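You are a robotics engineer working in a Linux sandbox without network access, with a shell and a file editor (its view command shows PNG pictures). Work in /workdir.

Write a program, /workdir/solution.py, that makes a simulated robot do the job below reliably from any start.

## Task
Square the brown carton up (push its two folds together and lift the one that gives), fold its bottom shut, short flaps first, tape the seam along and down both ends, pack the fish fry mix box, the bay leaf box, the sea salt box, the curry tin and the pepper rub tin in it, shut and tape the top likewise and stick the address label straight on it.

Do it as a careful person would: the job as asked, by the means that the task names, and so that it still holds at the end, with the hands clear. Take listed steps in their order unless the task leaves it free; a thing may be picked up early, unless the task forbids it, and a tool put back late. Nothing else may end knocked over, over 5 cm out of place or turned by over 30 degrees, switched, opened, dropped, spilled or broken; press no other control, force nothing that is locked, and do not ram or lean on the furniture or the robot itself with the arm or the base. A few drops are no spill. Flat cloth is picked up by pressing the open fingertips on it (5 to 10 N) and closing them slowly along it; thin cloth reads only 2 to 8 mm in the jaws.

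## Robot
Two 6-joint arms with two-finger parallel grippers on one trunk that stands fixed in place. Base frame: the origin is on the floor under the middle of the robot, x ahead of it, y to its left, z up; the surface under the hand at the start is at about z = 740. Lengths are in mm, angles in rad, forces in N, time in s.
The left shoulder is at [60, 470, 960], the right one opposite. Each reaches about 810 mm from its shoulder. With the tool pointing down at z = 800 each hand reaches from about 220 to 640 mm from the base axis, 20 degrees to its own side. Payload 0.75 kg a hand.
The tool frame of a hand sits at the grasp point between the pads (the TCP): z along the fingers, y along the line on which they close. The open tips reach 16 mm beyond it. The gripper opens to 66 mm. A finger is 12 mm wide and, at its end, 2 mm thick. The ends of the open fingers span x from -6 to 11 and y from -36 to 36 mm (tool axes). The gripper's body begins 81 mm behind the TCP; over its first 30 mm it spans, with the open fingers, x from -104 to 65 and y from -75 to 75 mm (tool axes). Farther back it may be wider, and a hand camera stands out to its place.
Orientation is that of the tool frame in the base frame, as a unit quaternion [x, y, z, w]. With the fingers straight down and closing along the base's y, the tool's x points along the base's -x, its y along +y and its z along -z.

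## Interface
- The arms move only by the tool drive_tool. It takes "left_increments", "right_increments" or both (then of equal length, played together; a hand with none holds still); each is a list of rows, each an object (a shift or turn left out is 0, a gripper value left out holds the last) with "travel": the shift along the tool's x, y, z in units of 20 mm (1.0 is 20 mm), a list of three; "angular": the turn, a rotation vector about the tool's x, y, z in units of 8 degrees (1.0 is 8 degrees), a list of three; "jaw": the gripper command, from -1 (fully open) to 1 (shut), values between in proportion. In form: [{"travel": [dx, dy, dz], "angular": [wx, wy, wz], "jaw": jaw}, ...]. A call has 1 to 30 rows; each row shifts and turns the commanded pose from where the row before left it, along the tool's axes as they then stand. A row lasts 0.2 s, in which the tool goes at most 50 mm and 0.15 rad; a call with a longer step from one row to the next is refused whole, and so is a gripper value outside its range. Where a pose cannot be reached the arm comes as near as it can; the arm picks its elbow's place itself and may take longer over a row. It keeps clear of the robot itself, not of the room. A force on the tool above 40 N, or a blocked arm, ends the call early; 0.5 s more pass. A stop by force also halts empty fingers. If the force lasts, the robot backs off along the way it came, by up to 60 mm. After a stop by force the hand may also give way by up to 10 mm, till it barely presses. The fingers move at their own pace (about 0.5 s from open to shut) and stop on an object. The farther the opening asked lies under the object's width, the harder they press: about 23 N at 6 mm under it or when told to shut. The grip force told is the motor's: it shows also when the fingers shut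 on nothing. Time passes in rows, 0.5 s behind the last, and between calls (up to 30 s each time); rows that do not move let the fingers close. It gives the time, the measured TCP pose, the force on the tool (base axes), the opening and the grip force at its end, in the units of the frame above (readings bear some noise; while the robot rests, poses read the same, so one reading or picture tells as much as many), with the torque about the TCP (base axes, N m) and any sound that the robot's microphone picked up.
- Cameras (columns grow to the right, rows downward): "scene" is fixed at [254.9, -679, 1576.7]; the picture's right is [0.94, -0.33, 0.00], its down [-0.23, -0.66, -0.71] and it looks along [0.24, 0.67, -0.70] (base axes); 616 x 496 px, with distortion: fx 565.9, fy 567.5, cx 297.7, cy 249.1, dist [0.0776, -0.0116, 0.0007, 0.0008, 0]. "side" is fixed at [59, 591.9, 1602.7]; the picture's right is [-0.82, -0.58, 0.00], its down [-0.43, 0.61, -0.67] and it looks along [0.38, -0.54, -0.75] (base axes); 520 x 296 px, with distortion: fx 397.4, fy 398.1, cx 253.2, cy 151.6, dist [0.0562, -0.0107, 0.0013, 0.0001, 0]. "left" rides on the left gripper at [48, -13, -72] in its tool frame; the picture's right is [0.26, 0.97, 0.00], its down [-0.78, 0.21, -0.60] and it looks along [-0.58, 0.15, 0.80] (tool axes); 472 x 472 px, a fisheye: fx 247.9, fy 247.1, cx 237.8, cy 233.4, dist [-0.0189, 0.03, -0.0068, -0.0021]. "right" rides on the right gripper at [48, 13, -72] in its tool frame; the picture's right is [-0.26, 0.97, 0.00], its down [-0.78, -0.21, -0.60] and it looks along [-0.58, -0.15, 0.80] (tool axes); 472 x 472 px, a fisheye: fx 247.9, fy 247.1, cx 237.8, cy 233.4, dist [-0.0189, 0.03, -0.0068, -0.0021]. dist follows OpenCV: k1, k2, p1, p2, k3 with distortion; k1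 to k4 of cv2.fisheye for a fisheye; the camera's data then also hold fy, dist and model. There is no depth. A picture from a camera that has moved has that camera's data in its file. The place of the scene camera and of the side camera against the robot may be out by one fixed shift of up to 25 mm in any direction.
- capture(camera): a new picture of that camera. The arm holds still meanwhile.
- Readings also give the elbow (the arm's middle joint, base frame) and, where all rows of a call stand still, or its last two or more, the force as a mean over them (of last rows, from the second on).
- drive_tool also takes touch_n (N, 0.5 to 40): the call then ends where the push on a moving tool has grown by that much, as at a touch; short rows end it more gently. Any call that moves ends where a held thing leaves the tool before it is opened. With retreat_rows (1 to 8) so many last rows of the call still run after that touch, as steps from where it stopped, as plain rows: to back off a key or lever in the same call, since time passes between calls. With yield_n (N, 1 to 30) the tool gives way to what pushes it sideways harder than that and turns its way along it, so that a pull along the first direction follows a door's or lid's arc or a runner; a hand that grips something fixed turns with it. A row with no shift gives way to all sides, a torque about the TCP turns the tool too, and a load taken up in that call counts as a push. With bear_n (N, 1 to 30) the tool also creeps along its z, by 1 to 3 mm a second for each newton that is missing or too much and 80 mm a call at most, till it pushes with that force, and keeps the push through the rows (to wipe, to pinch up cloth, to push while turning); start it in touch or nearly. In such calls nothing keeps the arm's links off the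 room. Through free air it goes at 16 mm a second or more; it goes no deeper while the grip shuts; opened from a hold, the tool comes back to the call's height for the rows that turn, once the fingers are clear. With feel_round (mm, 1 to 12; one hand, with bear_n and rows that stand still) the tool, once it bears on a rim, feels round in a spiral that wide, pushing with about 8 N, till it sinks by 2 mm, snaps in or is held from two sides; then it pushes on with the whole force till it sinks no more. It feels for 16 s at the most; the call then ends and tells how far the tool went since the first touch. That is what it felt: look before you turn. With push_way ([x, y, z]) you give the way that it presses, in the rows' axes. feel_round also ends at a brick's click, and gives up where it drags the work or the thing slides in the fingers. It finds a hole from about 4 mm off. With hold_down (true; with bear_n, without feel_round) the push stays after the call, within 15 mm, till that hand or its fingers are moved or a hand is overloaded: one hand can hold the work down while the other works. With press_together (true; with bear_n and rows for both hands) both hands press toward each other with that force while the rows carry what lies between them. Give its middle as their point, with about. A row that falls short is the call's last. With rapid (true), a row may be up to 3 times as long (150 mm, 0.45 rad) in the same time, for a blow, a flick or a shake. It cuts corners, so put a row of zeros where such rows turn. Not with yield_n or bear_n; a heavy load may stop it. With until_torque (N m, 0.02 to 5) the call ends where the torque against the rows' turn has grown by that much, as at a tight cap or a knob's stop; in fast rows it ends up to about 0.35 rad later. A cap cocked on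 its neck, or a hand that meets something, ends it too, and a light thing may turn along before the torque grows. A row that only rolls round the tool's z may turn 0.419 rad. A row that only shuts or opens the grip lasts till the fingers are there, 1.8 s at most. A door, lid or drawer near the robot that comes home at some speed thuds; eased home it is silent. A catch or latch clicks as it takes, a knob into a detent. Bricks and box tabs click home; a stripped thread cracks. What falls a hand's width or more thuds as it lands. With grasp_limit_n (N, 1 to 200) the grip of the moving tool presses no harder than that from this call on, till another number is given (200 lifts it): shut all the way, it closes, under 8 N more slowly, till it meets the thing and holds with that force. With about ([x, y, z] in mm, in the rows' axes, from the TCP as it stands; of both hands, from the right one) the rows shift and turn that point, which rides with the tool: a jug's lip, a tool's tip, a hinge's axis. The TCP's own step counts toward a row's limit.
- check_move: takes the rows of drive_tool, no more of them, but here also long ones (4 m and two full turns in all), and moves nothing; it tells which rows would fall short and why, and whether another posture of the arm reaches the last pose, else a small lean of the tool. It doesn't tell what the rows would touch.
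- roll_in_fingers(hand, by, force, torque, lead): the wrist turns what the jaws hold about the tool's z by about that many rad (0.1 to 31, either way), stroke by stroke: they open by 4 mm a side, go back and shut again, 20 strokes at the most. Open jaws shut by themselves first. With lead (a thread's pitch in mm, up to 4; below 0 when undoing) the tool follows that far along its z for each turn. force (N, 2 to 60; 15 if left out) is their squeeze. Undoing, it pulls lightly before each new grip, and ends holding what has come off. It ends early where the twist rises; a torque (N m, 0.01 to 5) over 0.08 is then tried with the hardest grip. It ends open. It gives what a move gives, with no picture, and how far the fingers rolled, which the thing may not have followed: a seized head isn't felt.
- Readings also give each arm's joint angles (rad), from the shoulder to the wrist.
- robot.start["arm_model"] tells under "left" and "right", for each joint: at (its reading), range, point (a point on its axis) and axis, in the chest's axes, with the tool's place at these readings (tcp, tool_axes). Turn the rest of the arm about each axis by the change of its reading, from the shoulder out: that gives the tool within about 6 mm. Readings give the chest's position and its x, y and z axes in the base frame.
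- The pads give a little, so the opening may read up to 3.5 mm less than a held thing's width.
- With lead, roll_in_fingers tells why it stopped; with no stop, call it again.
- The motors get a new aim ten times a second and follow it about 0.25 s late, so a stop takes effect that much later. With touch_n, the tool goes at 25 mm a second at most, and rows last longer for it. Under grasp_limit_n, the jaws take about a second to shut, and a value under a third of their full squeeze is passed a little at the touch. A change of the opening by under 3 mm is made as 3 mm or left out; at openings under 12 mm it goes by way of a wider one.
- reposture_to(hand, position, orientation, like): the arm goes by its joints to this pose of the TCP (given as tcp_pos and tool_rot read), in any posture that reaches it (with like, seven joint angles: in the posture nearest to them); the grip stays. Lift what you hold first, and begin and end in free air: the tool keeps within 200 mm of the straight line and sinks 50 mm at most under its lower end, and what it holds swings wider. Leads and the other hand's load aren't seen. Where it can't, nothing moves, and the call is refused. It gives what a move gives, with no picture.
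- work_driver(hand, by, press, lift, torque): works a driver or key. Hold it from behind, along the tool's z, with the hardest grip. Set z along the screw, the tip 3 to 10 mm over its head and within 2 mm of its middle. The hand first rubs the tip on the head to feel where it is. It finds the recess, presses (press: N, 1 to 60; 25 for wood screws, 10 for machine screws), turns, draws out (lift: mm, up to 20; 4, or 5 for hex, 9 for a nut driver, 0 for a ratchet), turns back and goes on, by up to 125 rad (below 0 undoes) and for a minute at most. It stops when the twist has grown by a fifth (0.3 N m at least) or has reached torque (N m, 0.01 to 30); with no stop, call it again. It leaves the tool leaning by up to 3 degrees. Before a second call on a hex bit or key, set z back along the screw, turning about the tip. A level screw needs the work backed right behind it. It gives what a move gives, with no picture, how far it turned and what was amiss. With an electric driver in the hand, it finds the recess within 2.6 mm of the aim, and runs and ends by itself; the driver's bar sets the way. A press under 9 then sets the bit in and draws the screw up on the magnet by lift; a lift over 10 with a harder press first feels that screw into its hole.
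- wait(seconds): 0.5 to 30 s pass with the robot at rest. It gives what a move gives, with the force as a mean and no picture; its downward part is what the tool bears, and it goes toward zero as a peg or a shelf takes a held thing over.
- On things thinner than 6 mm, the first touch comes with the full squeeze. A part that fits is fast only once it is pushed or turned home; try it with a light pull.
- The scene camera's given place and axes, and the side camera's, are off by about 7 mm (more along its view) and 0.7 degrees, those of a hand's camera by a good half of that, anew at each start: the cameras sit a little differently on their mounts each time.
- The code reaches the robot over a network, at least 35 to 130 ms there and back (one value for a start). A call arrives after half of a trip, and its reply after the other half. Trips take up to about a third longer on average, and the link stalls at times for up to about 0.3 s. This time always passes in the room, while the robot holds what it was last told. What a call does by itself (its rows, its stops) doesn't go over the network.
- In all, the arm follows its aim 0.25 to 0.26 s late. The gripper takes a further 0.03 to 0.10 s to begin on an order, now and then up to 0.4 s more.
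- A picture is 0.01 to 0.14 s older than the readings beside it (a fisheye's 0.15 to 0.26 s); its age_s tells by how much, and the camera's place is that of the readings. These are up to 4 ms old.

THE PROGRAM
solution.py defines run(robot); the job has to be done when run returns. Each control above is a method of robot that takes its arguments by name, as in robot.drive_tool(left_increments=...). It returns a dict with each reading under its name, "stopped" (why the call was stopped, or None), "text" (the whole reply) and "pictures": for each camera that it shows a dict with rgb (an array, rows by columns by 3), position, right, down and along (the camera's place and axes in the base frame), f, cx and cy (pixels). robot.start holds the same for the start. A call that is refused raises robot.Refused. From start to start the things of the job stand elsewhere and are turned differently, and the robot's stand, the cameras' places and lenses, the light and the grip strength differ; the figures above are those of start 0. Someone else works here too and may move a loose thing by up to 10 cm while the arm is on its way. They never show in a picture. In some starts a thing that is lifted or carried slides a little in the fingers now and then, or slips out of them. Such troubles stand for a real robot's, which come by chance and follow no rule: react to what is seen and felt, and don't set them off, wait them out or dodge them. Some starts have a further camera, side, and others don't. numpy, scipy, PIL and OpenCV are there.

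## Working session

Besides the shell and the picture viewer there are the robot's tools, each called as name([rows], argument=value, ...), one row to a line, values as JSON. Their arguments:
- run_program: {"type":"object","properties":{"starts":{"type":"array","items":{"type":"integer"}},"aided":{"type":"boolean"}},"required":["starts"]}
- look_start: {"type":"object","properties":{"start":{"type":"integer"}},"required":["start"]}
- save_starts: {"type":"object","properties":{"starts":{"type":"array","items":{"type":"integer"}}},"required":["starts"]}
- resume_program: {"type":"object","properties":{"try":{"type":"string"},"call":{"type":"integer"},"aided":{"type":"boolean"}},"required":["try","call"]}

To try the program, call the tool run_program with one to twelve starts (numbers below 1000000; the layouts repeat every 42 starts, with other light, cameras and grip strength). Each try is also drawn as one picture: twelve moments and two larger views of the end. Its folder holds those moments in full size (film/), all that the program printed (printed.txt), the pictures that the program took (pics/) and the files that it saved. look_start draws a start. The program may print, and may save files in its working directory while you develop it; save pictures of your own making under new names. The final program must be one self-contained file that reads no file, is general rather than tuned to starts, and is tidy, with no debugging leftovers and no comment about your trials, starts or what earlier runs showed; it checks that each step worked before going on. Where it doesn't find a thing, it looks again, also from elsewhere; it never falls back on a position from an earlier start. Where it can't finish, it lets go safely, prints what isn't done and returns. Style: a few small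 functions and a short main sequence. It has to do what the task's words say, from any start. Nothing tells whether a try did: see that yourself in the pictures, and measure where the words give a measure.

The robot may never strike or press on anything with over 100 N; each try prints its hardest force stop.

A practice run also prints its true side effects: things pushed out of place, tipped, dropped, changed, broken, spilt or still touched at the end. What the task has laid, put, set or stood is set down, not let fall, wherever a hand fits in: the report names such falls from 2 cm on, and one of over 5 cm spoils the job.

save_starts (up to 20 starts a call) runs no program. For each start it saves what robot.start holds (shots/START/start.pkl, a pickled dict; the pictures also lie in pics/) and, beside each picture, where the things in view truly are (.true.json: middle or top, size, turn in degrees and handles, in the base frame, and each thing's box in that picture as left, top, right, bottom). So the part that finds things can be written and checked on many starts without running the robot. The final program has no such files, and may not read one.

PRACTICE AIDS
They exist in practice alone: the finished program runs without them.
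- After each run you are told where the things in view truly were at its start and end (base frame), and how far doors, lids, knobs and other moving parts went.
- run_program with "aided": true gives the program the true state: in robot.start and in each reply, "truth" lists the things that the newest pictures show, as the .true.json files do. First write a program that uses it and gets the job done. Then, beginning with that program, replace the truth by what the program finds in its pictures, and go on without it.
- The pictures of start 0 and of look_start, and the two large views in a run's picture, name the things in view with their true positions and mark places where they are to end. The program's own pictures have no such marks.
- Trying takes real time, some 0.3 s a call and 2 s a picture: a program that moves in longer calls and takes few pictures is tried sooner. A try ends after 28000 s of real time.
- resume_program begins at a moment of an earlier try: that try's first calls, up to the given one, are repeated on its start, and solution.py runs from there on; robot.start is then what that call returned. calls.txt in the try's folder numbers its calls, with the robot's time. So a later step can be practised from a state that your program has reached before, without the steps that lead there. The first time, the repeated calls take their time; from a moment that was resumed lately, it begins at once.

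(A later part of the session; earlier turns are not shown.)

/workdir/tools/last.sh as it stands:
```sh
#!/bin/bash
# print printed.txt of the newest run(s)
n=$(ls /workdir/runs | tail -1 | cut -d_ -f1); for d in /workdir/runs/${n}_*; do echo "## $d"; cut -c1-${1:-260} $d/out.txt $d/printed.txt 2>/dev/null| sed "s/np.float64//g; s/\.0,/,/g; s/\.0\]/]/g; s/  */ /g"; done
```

run_program(starts=[12,26,29], aided=true)

```text
start 12: the program ran to its end; ended at 238 s after 148 calls; force stops 0; side effects: parcel gun is still touched; picture: runs/079_start12/film.png
truly, at the start (base frame, mm): brown carton middle [295.0, 97.0, 742.0], turned -66.0 degrees; fish fry mix box middle [358.0, 442.0, 772.0], turned 98.0 degrees; brown carton inside top [255.0, 79.0, 828.0], turned -66.0 degrees; bay leaf box middle [462.0, 401.0, 767.0], turned 98.0 degrees; sea salt box middle [547.0, 512.0, 769.0], turned 98.0 degrees; curry tin middle [453.0, 506.0, 772.0], turned 95.0 degrees; pepper rub tin middle [557.0, 408.0, 772.0], turned 95.0 degrees; address label middle [603.0, -293.0, 815.0], turned -76.0 degrees; brown carton back wall middle [365.0, -57.0, 752.0], turned to 178.0 degrees (shut 90.0, open 0.0); brown carton back bottom flap middle [279.0, -96.0, 752.0], turned to 0.0 degrees (shut 90.0, open 0.0); brown carton front bottom flap middle [210.0, 59.0, 742.0], turned to 0.0 degrees (shut 90.0, open 0.0); brown carton left wall middle [281.0, 129.0, 749.0], turned to 2.0 degrees (shut 90.0, open 0.0); brown carton left bottom flap middle [199.0, 93.0, 749.0], turned to 0.0 degrees (shut 90.0, open 0.0); brown carton right wall middle [379.0, -90.0, 745.0], turned to 2.0 degrees (shut 90.0, open 0.0); brown carton back top flap middle [450.0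, -19.0, 752.0], turned to 0.0 degrees (shut 90.0, open 0.0); brown carton front top flap middle [381.0, 136.0, 742.0], turned to 0.0 degrees (shut 90.0, open 0.0)
truly, at the end (base frame, mm): fish fry mix box middle [358.0, 442.0, 772.0], turned 98.0 degrees; brown carton inside top [291.0, 56.0, 828.0], turned -77.0 degrees; bay leaf box middle [462.0, 401.0, 767.0], turned 98.0 degrees; sea salt box middle [547.0, 512.0, 769.0], turned 98.0 degrees; curry tin middle [453.0, 506.0, 772.0], turned 95.0 degrees; pepper rub tin middle [557.0, 408.0, 772.0], turned 95.0 degrees; address label middle [603.0, -293.0, 815.0], turned -76.0 degrees; red tape gun middle [342.0, -226.0, 1012.0], turned 103.0 degrees; brown carton left bottom flap middle [239.0, 80.0, 749.0], turned to -0.0 degrees (shut 90.0, open 0.0); brown carton left wall middle [327.0, 100.0, 749.0], turned to 2.1 degrees (shut 90.0, open 0.0); brown carton front bottom flap middle [243.0, 45.0, 742.0], turned to 0.4 degrees (shut 90.0, open 0.0); brown carton left top flap middle [414.0, 120.0, 749.0], turned to -0.2 degrees (shut 90.0, open 0.0); brown carton front top flap middle [426.0, 87.0, 742.0], turned to 0.6 degrees (shut 90.0, open 0.0); brown carton back bottom flap middle [281.0, -120.0, 752.0], turned to -0.1 degrees (shut 90.0, open 0.0); brown carton back wall middle [373.0, -99.0, 752.0], turned to 177.9 degrees (shut 90.0, open 0.0); brown carton right bottom flap middle [293.0, -154.0, 745.0], turned to 0.4 degrees (shut 90.0, open 0.0)
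truly, parts that move: brown carton back wall turns from 90 (shut) to 0 (open) degrees: 178 at the start, 164.2 to 178 on the way, 177.9 at the end; brown carton back bottom flap turns from 90 (shut) to 0 (open) degrees: 0 at the start, -0.1 to 0 on the way, -0.1 at the end; brown carton front bottom flap turns from 90 (shut) to 0 (open) degrees: 0 at the start, -0.7 to 0.4 on the way, 0.4 at the end; brown carton left wall turns from 90 (shut) to 0 (open) degrees: 2 at the start, 2 to 15.8 on the way, 2.1 at the end; brown carton left bottom flap turns from 90 (shut) to 0 (open) degrees: 0 at the start, 0 to 1.7 on the way, -0 at the end; brown carton right wall turns from 90 (shut) to 0 (open) degrees: 2 at the start, 2 to 15.8 on the way, 2.1 at the end; brown carton back top flap turns from 90 (shut) to 0 (open) degrees: 0 at the start, 0 to 0.2 on the way, 0.2 at the end; brown carton front top flap turns from 90 (shut) to 0 (open) degrees: 0 at the start, 0 to 0.6 on the way, 0.6 at the end

start 26: the program ran to its end; ended at 124 s after 81 calls; force stops 0; side effects: parcel gun was pushed out of place; picture: runs/079_start26/film.png
truly, at the start (base frame, mm): brown carton middle [478.0, 2.0, 742.0], turned -118.0 degrees; fish fry mix box middle [435.0, 438.0, 772.0], turned -7.0 degrees; brown carton inside top [439.0, 23.0, 828.0], turned -118.0 degrees; bay leaf box middle [369.0, 347.0, 767.0], turned -7.0 degrees; sea salt box middle [455.0, 237.0, 769.0], turned -7.0 degrees; curry tin middle [472.0, 330.0, 772.0], turned -10.0 degrees; pepper rub tin middle [351.0, 254.0, 772.0], turned -10.0 degrees; address label middle [690.0, -450.0, 815.0], turned -96.0 degrees; brown carton back bottom flap middle [315.0, -103.0, 752.0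], turned to 0.0 degrees (shut 90.0, open 0.0); brown carton back wall middle [398.0, -147.0, 752.0], turned to 178.0 degrees (shut 90.0, open 0.0); brown carton right bottom flap middle [302.0, -136.0, 745.0], turned to -0.0 degrees (shut 90.0, open 0.0); brown carton right wall middle [381.0, -178.0, 745.0], turned to 2.0 degrees (shut 90.0, open 0.0); brown carton front bottom flap middle [396.0, 47.0, 742.0], turned to 0.0 degrees (shut 90.0, open 0.0); brown carton left bottom flap middle [416.0, 76.0, 749.0], turned to 0.0 degrees (shut 90.0, open 0.0); brown carton left wall middle [495.0, 33.0, 749.0], turned to 2.0 degrees (shut 90.0, open 0.0); brown carton back top flap middle [480.0, -192.0, 752.0], turned to 0.0 degrees (shut 90.0, open 0.0)
truly, at the end (base frame, mm): brown carton middle [447.0, -60.0, 742.0], turned -56.0 degrees; fish fry mix box middle [435.0, 438.0, 772.0], turned -7.0 degrees; brown carton inside top [410.0, -85.0, 828.0], turned -56.0 degrees; bay leaf box middle [369.0, 347.0, 767.0], turned -7.0 degrees; sea salt box middle [455.0, 237.0, 769.0], turned -7.0 degrees; curry tin middle [472.0, 330.0, 772.0], turned -10.0 degrees; pepper rub tin middle [351.0, 254.0, 772.0], turned -10.0 degrees; address label middle [690.0, -450.0, 815.0], turned -96.0 degrees; brown carton back bottom flap middle [410.0, -173.0, 899.0], turned to -0.7 degrees (shut 90.0, open 0.0); brown carton back wall middle [488.0, -121.0, 899.0], turned to 115.6 degrees (shut 90.0, open 0.0); brown carton right bottom flap middle [461.0, -242.0, 819.0], turned to -0.0 degrees (shut 90.0, open 0.0); brown carton right wall middle [536.0, -191.0, 820.0], turned to 64.4 degrees (shut 90.0, open 0.0); brown carton left bottom flap middle [325.0, -41.0, 821.0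], turned to 1.1 degrees (shut 90.0, open 0.0); brown carton left wall middle [399.0, 10.0, 821.0], turned to 64.4 degrees (shut 90.0, open 0.0); brown carton back top flap middle [565.0, -68.0, 899.0], turned to 0.1 degrees (shut 90.0, open 0.0); brown carton right top flap middle [610.0, -140.0, 820.0], turned to 0.7 degrees (shut 90.0, open 0.0)
truly, parts that move: brown carton back bottom flap turns from 90 (shut) to 0 (open) degrees: 0 at the start, -1.1 to 0 on the way, -0.7 at the end; brown carton back wall turns from 90 (shut) to 0 (open) degrees: 178 at the start, 50.7 to 178 on the way, 115.6 at the end; brown carton right bottom flap turns from 90 (shut) to 0 (open) degrees: -0 at the start, -0 to -0 on the way, -0 at the end; brown carton right wall turns from 90 (shut) to 0 (open) degrees: 2 at the start, 2 to 129.3 on the way, 64.4 at the end; brown carton front bottom flap turns from 90 (shut) to 0 (open) degrees: 0 at the start, 0 to 0 on the way, 0 at the end; brown carton left bottom flap turns from 90 (shut) to 0 (open) degrees: 0 at the start, 0 to 4.1 on the way, 1.1 at the end; brown carton left wall turns from 90 (shut) to 0 (open) degrees: 2 at the start, 2 to 129.4 on the way, 64.4 at the end; brown carton back top flap turns from 90 (shut) to 0 (open) degrees: 0 at the start, 0 to 0.1 on the way, 0.1 at the end

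start 29: the program ran to its end; ended at 99 s after 72 calls; force stops 0; side effects: parcel gun was pushed out of place; picture: runs/079_start29/film.png
truly, at the start (base frame, mm): brown carton middle [409.0, -17.0, 742.0], turned -92.0 degrees; fish fry mix box middle [386.0, 238.0, 772.0], turned 113.0 degrees; brown carton inside top [364.0, -16.0, 828.0], turned -92.0 degrees; bay leaf box middle [497.0, 226.0, 767.0], turned 113.0 degrees; sea salt box middle [551.0, 356.0, 769.0], turned 113.0 degrees; curry tin middle [461.0, 325.0, 772.0], turned 110.0 degrees; pepper rub tin middle [587.0, 257.0, 772.0], turned 110.0 degrees; address label middle [653.0, -472.0, 815.0], turned -76.0 degrees; brown carton front bottom flap middle [315.0, -14.0, 742.0], turned to 0.0 degrees (shut 90.0, open 0.0); brown carton back bottom flap middle [310.0, -184.0, 752.0], turned to 0.0 degrees (shut 90.0, open 0.0); brown carton left bottom flap middle [320.0, 21.0, 749.0], turned to 0.0 degrees (shut 90.0, open 0.0); brown carton back wall middle [404.0, -187.0, 752.0], turned to 178.0 degrees (shut 90.0, open 0.0); brown carton left wall middle [410.0, 18.0, 749.0], turned to 2.0 degrees (shut 90.0, open 0.0); seasoning board middle [475.0, 271.0, 746.0], turned 110.0 degrees; brown carton left top flap middle [500.0, 15.0, 749.0], turned to 0.0 degrees (shut 90.0, open 0.0); brown carton front top flap middle [502.0, -20.0, 742.0], turned to 0.0 degrees (shut 90.0, open 0.0)
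truly, at the end (base frame, mm): brown carton middle [415.0, 6.0, 742.0], turned -94.0 degrees; fish fry mix box middle [386.0, 245.0, 772.0], turned 112.0 degrees; brown carton inside top [371.0, 9.0, 829.0], turned -94.0 degrees; bay leaf box middle [496.0, 230.0, 767.0], turned 112.0 degrees; sea salt box middle [553.0, 358.0, 769.0], turned 112.0 degrees; curry tin middle [462.0, 329.0, 772.0], turned 109.0 degrees; pepper rub tin middle [587.0, 259.0, 772.0], turned 109.0 degrees; address label middle [653.0, -472.0, 815.0], turned -76.0 degrees; brown carton left bottom flap middle [329.0, 48.0, 749.0], turned to 0.0 degrees (shut 90.0, open 0.0); brown carton left wall middle [418.0, 41.0, 749.0], turned to 2.0 degrees (shut 90.0, open 0.0); brown carton front bottom flap middle [322.0, 13.0, 742.0], turned to -0.0 degrees (shut 90.0, open 0.0); brown carton right bottom flap middle [310.0, -192.0, 745.0], turned to -0.0 degrees (shut 90.0, open 0.0); brown carton back wall middle [402.0, -164.0, 752.0], turned to 178.0 degrees (shut 90.0, open 0.0); brown carton back bottom flap middle [309.0, -156.0, 751.0], turned to 0.2 degrees (shut 90.0, open 0.0); brown carton left top flap middle [508.0, 34.0, 749.0], turned to 0.0 degrees (shut 90.0, open 0.0); brown carton front top flap middle [509.0, -2.0, 742.0], turned to -0.0 degrees (shut 90.0, open 0.0)
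truly, parts that move: brown carton front bottom flap turns from 90 (shut) to 0 (open) degrees: 0 at the start, 0 to 0 on the way, -0 at the end; brown carton back bottom flap turns from 90 (shut) to 0 (open) degrees: 0 at the start, 0 to 0.2 on the way, 0.2 at the end; brown carton left bottom flap turns from 90 (shut) to 0 (open) degrees: 0 at the start, 0 to 0 on the way, 0 at the end; brown carton back wall turns from 90 (shut) to 0 (open) degrees: 178 at the start, 178 to 178 on the way, 178 at the end; brown carton left wall turns from 90 (shut) to 0 (open) degrees: 2 at the start, 2 to 2 on the way, 2 at the end; brown carton left top flap turns from 90 (shut) to 0 (open) degrees: 0 at the start, 0 to 0 on the way, 0 at the end; brown carton front top flap turns from 90 (shut) to 0 (open) degrees: 0 at the start, 0 to 0 on the way, -0 at the end; brown carton back top flap turns from 90 (shut) to 0 (open) degrees: 0 at the start, 0 to 0 on the way, 0 at the end
```

```bash
cd /workdir; tools/last.sh 200
```

```text
## /workdir/runs/079_start12
42 gun False -> (357 -253 -13)
== CHECKPOINT 0 looking round call 42 t 53.4
44 gun (357 -253 -13) -> (357 -253 -13)
== CHECKPOINT 1 making room call 54 t 69.2
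58 flat (329 16 -66) -> (330 19 -66)
 creases [3.6 8.6]
64 crack span 427 l th2 c[281 129 749] ax[-0.91, -0.41, 0]
69 crack span 409 l th2 c[281 132 749] ax[-0.92, -0.4, 0]
70 crack span 409 l th7 c[281 127 756] ax[-0.92, -0.39, 0]
71 crack span 406 l th16 c[295 118 782] ax[-0.94, -0.34, -0.08]
72 stand span 360 l th2 c[327 100 749] ax[-0.97, -0.22, 0]
73 stand span 178 l th2 c[327 100 749] ax[-0.97, -0.22, 0]
74 stand span 257 l th2 c[327 100 749] ax[-0.97, -0.22, 0]
75 stand span 376 l th2 c[327 100 749] ax[-0.97, -0.22, 0]
76 stand span 428 l th2 c[327 100 749] ax[-0.97, -0.22, 0]
80 box (365 -100 95)->(304 -28 102) C None None None LW=2
82 prefo span 256 l th2 c[327 100 749] ax[-0.97, -0.22, 0]
87 box (304 -28 102)->(304 -28 102) C [335, 66, 742] -77.0 0 LW=2
== CHECKPOINT 2 squaring the carton up call 87 t 131.7
101 box (304 -28 102)->(304 -28 102) C [335, 66, 742] -77.0 0 LW=2
110 box (365 -100 140)->(304 -28 103) C None None None LW=2
== CHECKPOINT 3 folding the bottom shut call 110 t 181.6
117 box (304 -28 103)->(304 -28 103) C None None None LW=2
119 gun (388 -465 -35) -> (391 -447 -34)
148 FAILED C None None None LW=2
 line 1089, in experiment
 line 1065, in steps
 line 932, in tape_shut
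 line 896, in tape_seam
 line 869, in along_wall
 line 864, in stick
<run_path>.Failed: the tape does not stick

== CHECKPOINT end call 148 t 237.6
min slack {'mvR': (0.11, 113)}
## /workdir/runs/079_start26
41 gun False -> (447 -412 19)
== CHECKPOINT 0 looking round call 41 t 53.3
43 gun (447 -412 19) -> (447 -412 19)
== CHECKPOINT 1 making room call 53 t 70.2
57 flat (438 -69 -118) -> (438 -73 -118)
 creases [ 2.7 10.7]
63 crack span 428 l th2 c[495 33 749] ax[-0.88, 0.47, 0]
68 crack span 412 l th2 c[492 32 750] ax[-0.89, 0.46, 0]
69 crack span 411 l th8 c[490 27 759] ax[-0.88, 0.47, 0]
70 crack span 406 l th21 c[485 32 780] ax[-0.92, 0.39, 0]
71 stand span 369 l th55 c[475 8 918] ax[-0.89, 0.07, 0.45]
72 stand span 186 l th129 c[ 444 -19 1005] ax[-0.98, -0.22, 0]
73 stand span 260 l th109 c[397 15 929] ax[-0.83, -0.56, 0.01]
74 stand span 375 l th65 c[398 11 822] ax[-0.83, -0.56, 0]
75 stand span 430 l th64 c[399 10 821] ax[-0.83, -0.56, 0]
79 box (415 -100 95)->(428 -116 123) C [447, -60, 742] -56.0 0 LBF=1 LW=64
 [81] left hand out of reach, approached as far as the arm can: row 11 (row 11: joint 6 at its end (1 is at the shoulder); short by 15.0 mm and 0.07 rad)
81 FAILED C [447, -60, 742] -56.0 0 LBF=1 LW=64
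 line 1089, in experiment
 line 1065, in steps
 line 603, in square_up
 line 660, in prefold
 line 1084, in mv
 line 262, in move
 line 982, in _p
 line 249, in play
<run_path>.Failed: a pose is out of reach

== CHECKPOINT end call 81 t 124.3
min slack {'mvL': (-0.05, 80), 'prefoldL': (-0, 79)}
## /workdir/runs/079_start29
42 gun False -> (424 -418 6)
== CHECKPOINT 0 looking round call 42 t 56.8
44 gun (424 -418 6) -> (424 -418 6)
== CHECKPOINT 1 making room call 54 t 72.9
58 flat (411 -104 -92) -> (406 -102 -92)
 creases [8.4 8.6]
65 crack span 426 l th2 c[410 18 749] ax[-1, 0.03, 0]
70 crack span 351 l th2 c[418 41 749] ax[-1, 0.08, 0]
71 crack span 346 l th2 c[417 41 753] ax[-1, 0.09, 0]
72 crack span 363 l th2 c[418 41 749] ax[-1, 0.08, 0]
72 FAILED C [415, 6, 742] -94.0 0 LW=2
 line 1089, in experiment
 line 1065, in steps
 line 601, in square_up
<run_path>.Failed: the carton does not open

== CHECKPOINT end call 72 t 99.4
min slack {'calibrateL': (0.11, 26)}
```

```bash
cd /workdir; wc -l src/*.py; cat src/00_geometry.py src/10_arm.py
```

```text
   88 src/00_geometry.py
  212 src/10_arm.py
   65 src/20_vision.py
  131 src/30_calibrate.py
    9 src/35_find.py
   99 src/40_square.py
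   84 src/45_flaps.py
   58 src/48_carry.py
  162 src/50_gun.py
   43 src/90_main.py
  120 src/dev.py
 1071 total
"""Set up, pack, tape and label a carton with two arms."""
import re

import cv2
import numpy as np
from scipy.ndimage import map_coordinates
from scipy.optimize import least_squares
from scipy.spatial.transform import Rotation

X, Y, Z = np.eye(3)
DEG = np.pi / 180
TABLE = 740.0


class Failed(Exception):
    """A step did not work and cannot be put right."""


# ---------------------------------------------------------------- geometry

def unit(v):
    return np.asarray(v, float) / np.linalg.norm(v)


def rot(vector):
    return cv2.Rodrigues(np.array(vector, float))[0]


def rotvec(R):
    return Rotation.from_matrix(R[:3, :3]).as_rotvec()


def pose(p=(0, 0, 0), R=np.eye(3)):
    T = np.eye(4)
    T[:3, :3], T[:3, 3] = R, p
    return T


def shift(x=0.0, y=0.0, z=0.0):
    return pose((x, y, z))


def turn(axis, angle, about=(0, 0, 0)):
    R = rot(np.asarray(axis, float) * angle)
    return pose(about - R @ about, R)


def inv(T):
    return pose(-T[:3, :3].T @ T[:3, 3], T[:3, :3].T)


def apply(T, points):
    return np.asarray(points, float) @ T[:3, :3].T + T[:3, 3]


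def placed(x, y, yaw, z=TABLE):
    return pose((x, y, z), rot(Z * yaw))


def yaw_of(T):
    return np.arctan2(T[1, 0], T[0, 0])


def wrap(angle, period=2 * np.pi):
    return (angle + period / 2) % period - period / 2


def tool(p, along, closing, point=(0, 0, 0)):
    """Tool pose with the fingers `along`, closing along `closing` and the tool's `point` at p."""
    z = unit(along)
    y = unit(closing - z * (z @ closing))
    R = np.column_stack([np.cross(y, z), y, z])
    return pose(p - R @ point, R)


def between(A, B, t):
    R = A[:3, :3] @ rot(rotvec(inv(A) @ B) * t)
    return pose(A[:3, 3] + t * (B - A)[:3, 3], R)


def gap(A, B):
    """Distance and angle between two poses."""
    return np.linalg.norm((A - B)[:3, 3]), np.linalg.norm(rotvec(inv(A) @ B))


def skew(v):
    return np.array([[0, -v[2], v[1]], [v[2], 0, -v[0]], [-v[1], v[0], 0]])


# ---------------------------------------------------------------- arms

LOW = np.array([-3.054, -1.815, 0.035, -3.054, -1.833, -3.054])
HIGH = np.array([3.054, 1.222, 3.107, 3.054, 2.199, 3.054])
UPPER_ARM, ELBOW_SET, FOREARM, HAND = np.hypot(60, 300), np.arctan2(60, 300), 300.0, 199.7
REST = np.array([0.6, 0.4, 1.6, 0.0, 1.2, 0.0])
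STIFFNESS = np.array([72, 130, 200, 41, 60, 20]) * 1000.0
# Spread of the calibration terms: joint zeros, joint scales, droop, base shift and tilt, camera shift and tilt.
SPREAD = np.r_[np.array([0.6, 0.6, 0.6, 2, 2, 2]) * DEG, [0.5 * DEG] * 6, [0.2 * DEG] * 4,
               [3.0] * 3, [0.3 * DEG] * 3, 2.5, 2.5, 6.0, [0.4 * DEG] * 3]


class Arm:
    """One arm: kinematics, its calibration and the pose that it was last told."""

    def __init__(self, name, side, reply):
        self.name, self.side = name, side
        self.shoulder = np.array([60.0, 470.0 * side, 960.0])
        self.terms = np.zeros(len(SPREAD))
        self.update(reply)
        self.aim = self.read

    def update(self, reply):
        def value(key):
            return np.array(reply[f"{self.name}_{key}"], float)
        self.read = pose(value("tcp_pos"), Rotation.from_quat(value("tool_rot")).as_matrix())
        self.q = np.delete(value("joint angles"), 2)
        self.force, self.opening = value("contact_force"), float(value("opening"))

    def chain(self, q):
        """Tool pose, and a point and the axis of each joint."""
        R, points, axes = np.eye(3), [self.shoulder], []
        links = ((0, 0, 0), (60, 0, 300), (0, 0, FOREARM), (0, 0, 0), (0, 0, 0), (0, 0, HAND))
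        roll = -self.side * Z
        for angle, axis, link in zip(q, (roll, Y, Y, roll, Y, roll), links):
            axes.append(R @ axis)
            R = R @ rot(axis * angle)
            points.append(points[-1] + R @ link)
        return pose(points[-1], R), np.array(points[:-1]), np.array(axes)

    def solve(self, T, flipped=False):
        """Joint angles for a tool pose, or None beyond the arm's reach."""
        w = T[:3, 3] - HAND * T[:3, 2] - self.shoulder
        c = (w @ w - UPPER_ARM ** 2 - FOREARM ** 2) / (2 * UPPER_ARM * FOREARM)
        if abs(c) > 1:
            return None
        yaw, bend, s = np.arctan2(w[1], w[0]), np.arccos(c), -1 if flipped else 1
        lean = np.arctan2(np.hypot(w[0], w[1]), w[2]) - np.arctan2(FOREARM * np.sin(bend), UPPER_ARM + FOREARM * c)
        M = (rot(Z * yaw) @ rot(Y * (lean + bend))).T @ T[:3, :3]
        return np.array([-self.side * yaw, lean - ELBOW_SET, bend + ELBOW_SET,
                         -self.side * np.arctan2(s * M[1, 2], s * M[0, 2]), s * np.arccos(np.clip(M[2, 2], -1, 1)),
                         -self.side * np.arctan2(s * M[2, 1], -s * M[2, 0])])

    def slack(self, T):
        """How far (rad) a pose stays from joint limits, full stretch and a straight wrist."""
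        q = self.solve(T)
        if q is None:
            return -1.0
        return min((q - LOW).min(), (HIGH - q).min(), q[2] - 0.4, q[4] - 0.2)

    def midway(self, first, last, t):
        """Tool pose part t of the way between two sets of joint angles, drawn onto the straight line."""
        q = first + t * (last - first)
        target = between(self.chain(first)[0], self.chain(last)[0], t)[:3, 3]
        for _ in range(3):
            T, points, axes = self.chain(q)
            J = np.cross(axes[:3], T[:3, 3] - points[:3])
            q[:3] += np.linalg.solve(J @ J.T + 60 ** 2 * np.eye(3), J @ (target - T[:3, 3]))
            q[2] = max(q[2], min(first[2], last[2], 0.6))
        return self.chain(q)[0]

    def basis(self, q):
        """Effect of each calibration term on the tool (shift at the TCP, turn), without the camera's terms."""
        T, points, axes = self.chain(q)
        J = np.vstack([np.cross(axes, T[:3, 3] - points).T, axes.T])
        masses = ((0.8, 0.3 * points[1] + 0.7 * points[2], 2), (0.75, (points[2] + points[3]) / 2, 4),
                  (0.85, apply(T, (-8, 0, -115)), 6))
        load = np.array([sum(np.cross(p - points[j], -0.00981 * m * Z) @ axes[j] for m, p, n in masses if j < n)
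                         for j in range(6)])
        base = np.block([[np.eye(3), -skew(T[:3, 3] - self.shoulder)], [np.zeros((3, 3)), np.eye(3)]])
        return np.hstack([J, J * (q - REST), (J * load)[:, 1:5], base])

    def corrected(self, read, q):
        """True tool pose for a pose that the motors read."""
        error = self.basis(q) @ self.terms[:-6]
        return pose(read[:3, 3] + error[:3], rot(error[3:]) @ read[:3, :3])

    def as_read(self, T):
        """Pose that the motors read when the tool truly is at T."""
        read = T
        for _ in range(2):
            q = self.solve(read)
            if q is None:
                raise Failed(f"the {self.name} arm cannot reach {np.round(T[:3, 3])}")
            error = self.basis(q) @ self.terms[:-6]
            read = pose(T[:3, 3] - error[:3], rot(-error[3:]) @ T[:3, :3])
        return read

    def pressing(self, T, force, at=None):
        """Goal at which the soft joints make the tool, held back at T, push with `force` (at a point, or its TCP)."""
        q = self.solve(T)
        if q is None:
            return T
        _, points, axes = self.chain(q)
        bend = np.cross(axes, (T[:3, 3] if at is None else at) - points) @ force / STIFFNESS
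        return pose(T[:3, 3] + bend @ np.cross(axes, T[:3, 3] - points), rot(bend @ axes) @ T[:3, :3])

    @property
    def pose(self):
        return self.corrected(self.read, self.q)

    @property
    def goal(self):
        """True pose that belongs to the commanded one."""
        return self.corrected(self.aim, self.q)


def path(goals):
    """From a list of goals for each arm to a list for each arm."""
    return {arm: [goal[arm] for goal in goals] for arm in goals[0]}


def jaw_for(opening):
    return float(np.clip(1 - opening / 33.0, -1, 1))


class Rig:
    """The robot: moves in true poses of the base frame, and takes pictures."""

    def __init__(self, robot):
        self.robot, self.reply, self.sounds = robot, robot.start, []
        self.left, self.right = Arm("left", 1, robot.start), Arm("right", -1, robot.start)
        self.arms = (self.left, self.right)
        self.fixed = {name: np.eye(4) for name in ("scene", "side") if name in robot.start["pictures"]}

    def note(self, reply):
        self.reply = reply
        self.sounds += re.findall("[a-z]+", str(reply.get("heard") or ""))
        for arm in self.arms:
            arm.update(reply)
        return reply["stopped"]

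    def play(self, aims, openings=None, **options):
        """Send one commanded pose per row for each arm in `aims`. Returns whether a touch ended it."""
        for first in range(0, len(next(iter(aims.values()))), 30):
            rows = {}
            for arm, path in aims.items():
                rows[arm.name + "_increments"] = part = []
                for T in path[first:first + 30]:
                    step, arm.aim = inv(arm.aim) @ T, T
                    part.append({"travel": list(step[:3, 3] / 20), "angular": list(rotvec(step) / (8 * DEG))})
                if openings and arm in openings:
                    part[0]["jaw"] = jaw_for(openings[arm])
            stopped = self.note(self.robot.drive_tool(**rows, **options))
            if stopped or "out of reach" in self.reply["text"]:
                for arm in self.arms if stopped else aims:
                    arm.aim = arm.read
                if stopped and "as was asked" in stopped:
                    return True
                raise Failed(stopped or "a pose is out of reach")
        return False

    def move(self, ways, speed=150, openings=None, **options):
        """Go straight through the waypoints of each arm (equally many), at `speed` mm/s at most."""
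        ways = {arm: [arm.aim] + [arm.as_read(T) for T in (way if isinstance(way, list) else [way])]
                for arm, way in ways.items()}
        aims = {arm: [] for arm in ways}
        for k in range(1, len(next(iter(ways.values())))):
            gaps = np.max([gap(way[k - 1], way[k]) for way in ways.values()], axis=0)
            count = int(np.ceil(max(gaps[0] / (0.2 * speed), gaps[1] / min(0.14, speed / 900), 1e-3)))
            for arm, way in ways.items():
                aims[arm] += [between(way[k - 1], way[k], (i + 1) / count) for i in range(count)]
        return self.play(aims, openings, **options)

    def swing(self, goals, openings=None):
        """Go straight to a pose of each arm while its wrist's joints turn evenly."""
        ends = {arm: (arm.solve(arm.aim), arm.solve(arm.as_read(T))) for arm, T in goals.items()}
        count = 2
        while True:
            aims = {arm: [arm.midway(a, b, t) for t in np.linspace(0, 1, count + 1)] for arm, (a, b) in ends.items()}
            worst = np.max([gap(A, B) for way in aims.values() for A, B in zip(way, way[1:])], axis=0)
            need = max(worst[0] / 42, worst[1] / 0.14)
            if need <= 1:
                return self.play({arm: way[1:] for arm, way in aims.items()}, openings)
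            count = int(count * need) + 1

    def settle(self, goals, within=1.2):
        """Take out what friction and droop leave between the tools and their goals."""
        for _ in range(4):
            aims = {}
            for arm, T in goals.items():
                off, angle = gap(arm.pose, T)
                if off > within or angle > 0.8 * DEG:
                    step = inv(arm.pose) @ T
                    aims[arm] = [arm.aim @ between(np.eye(4), step, min(0.9, 30 / off, 0.12 / angle))]
            if not aims:
                return
            self.play(aims)

    def lift(self, height, *arms, **options):
        self.move({arm: shift(z=height) @ arm.goal for arm in arms}, **options)

    def grip(self, openings, **options):
        return self.play({arm: [arm.aim] * 3 for arm in openings}, openings, **options)

    def look(self, camera):
        """A new picture of a fixed camera (by name) or of an arm's camera."""
        name = camera if isinstance(camera, str) else camera.name
        view = View(self.robot.capture(camera=name)["pictures"][name])
        return view.moved(self.fixed[name] @ view.T) if name in self.fixed else view.on(camera)
```

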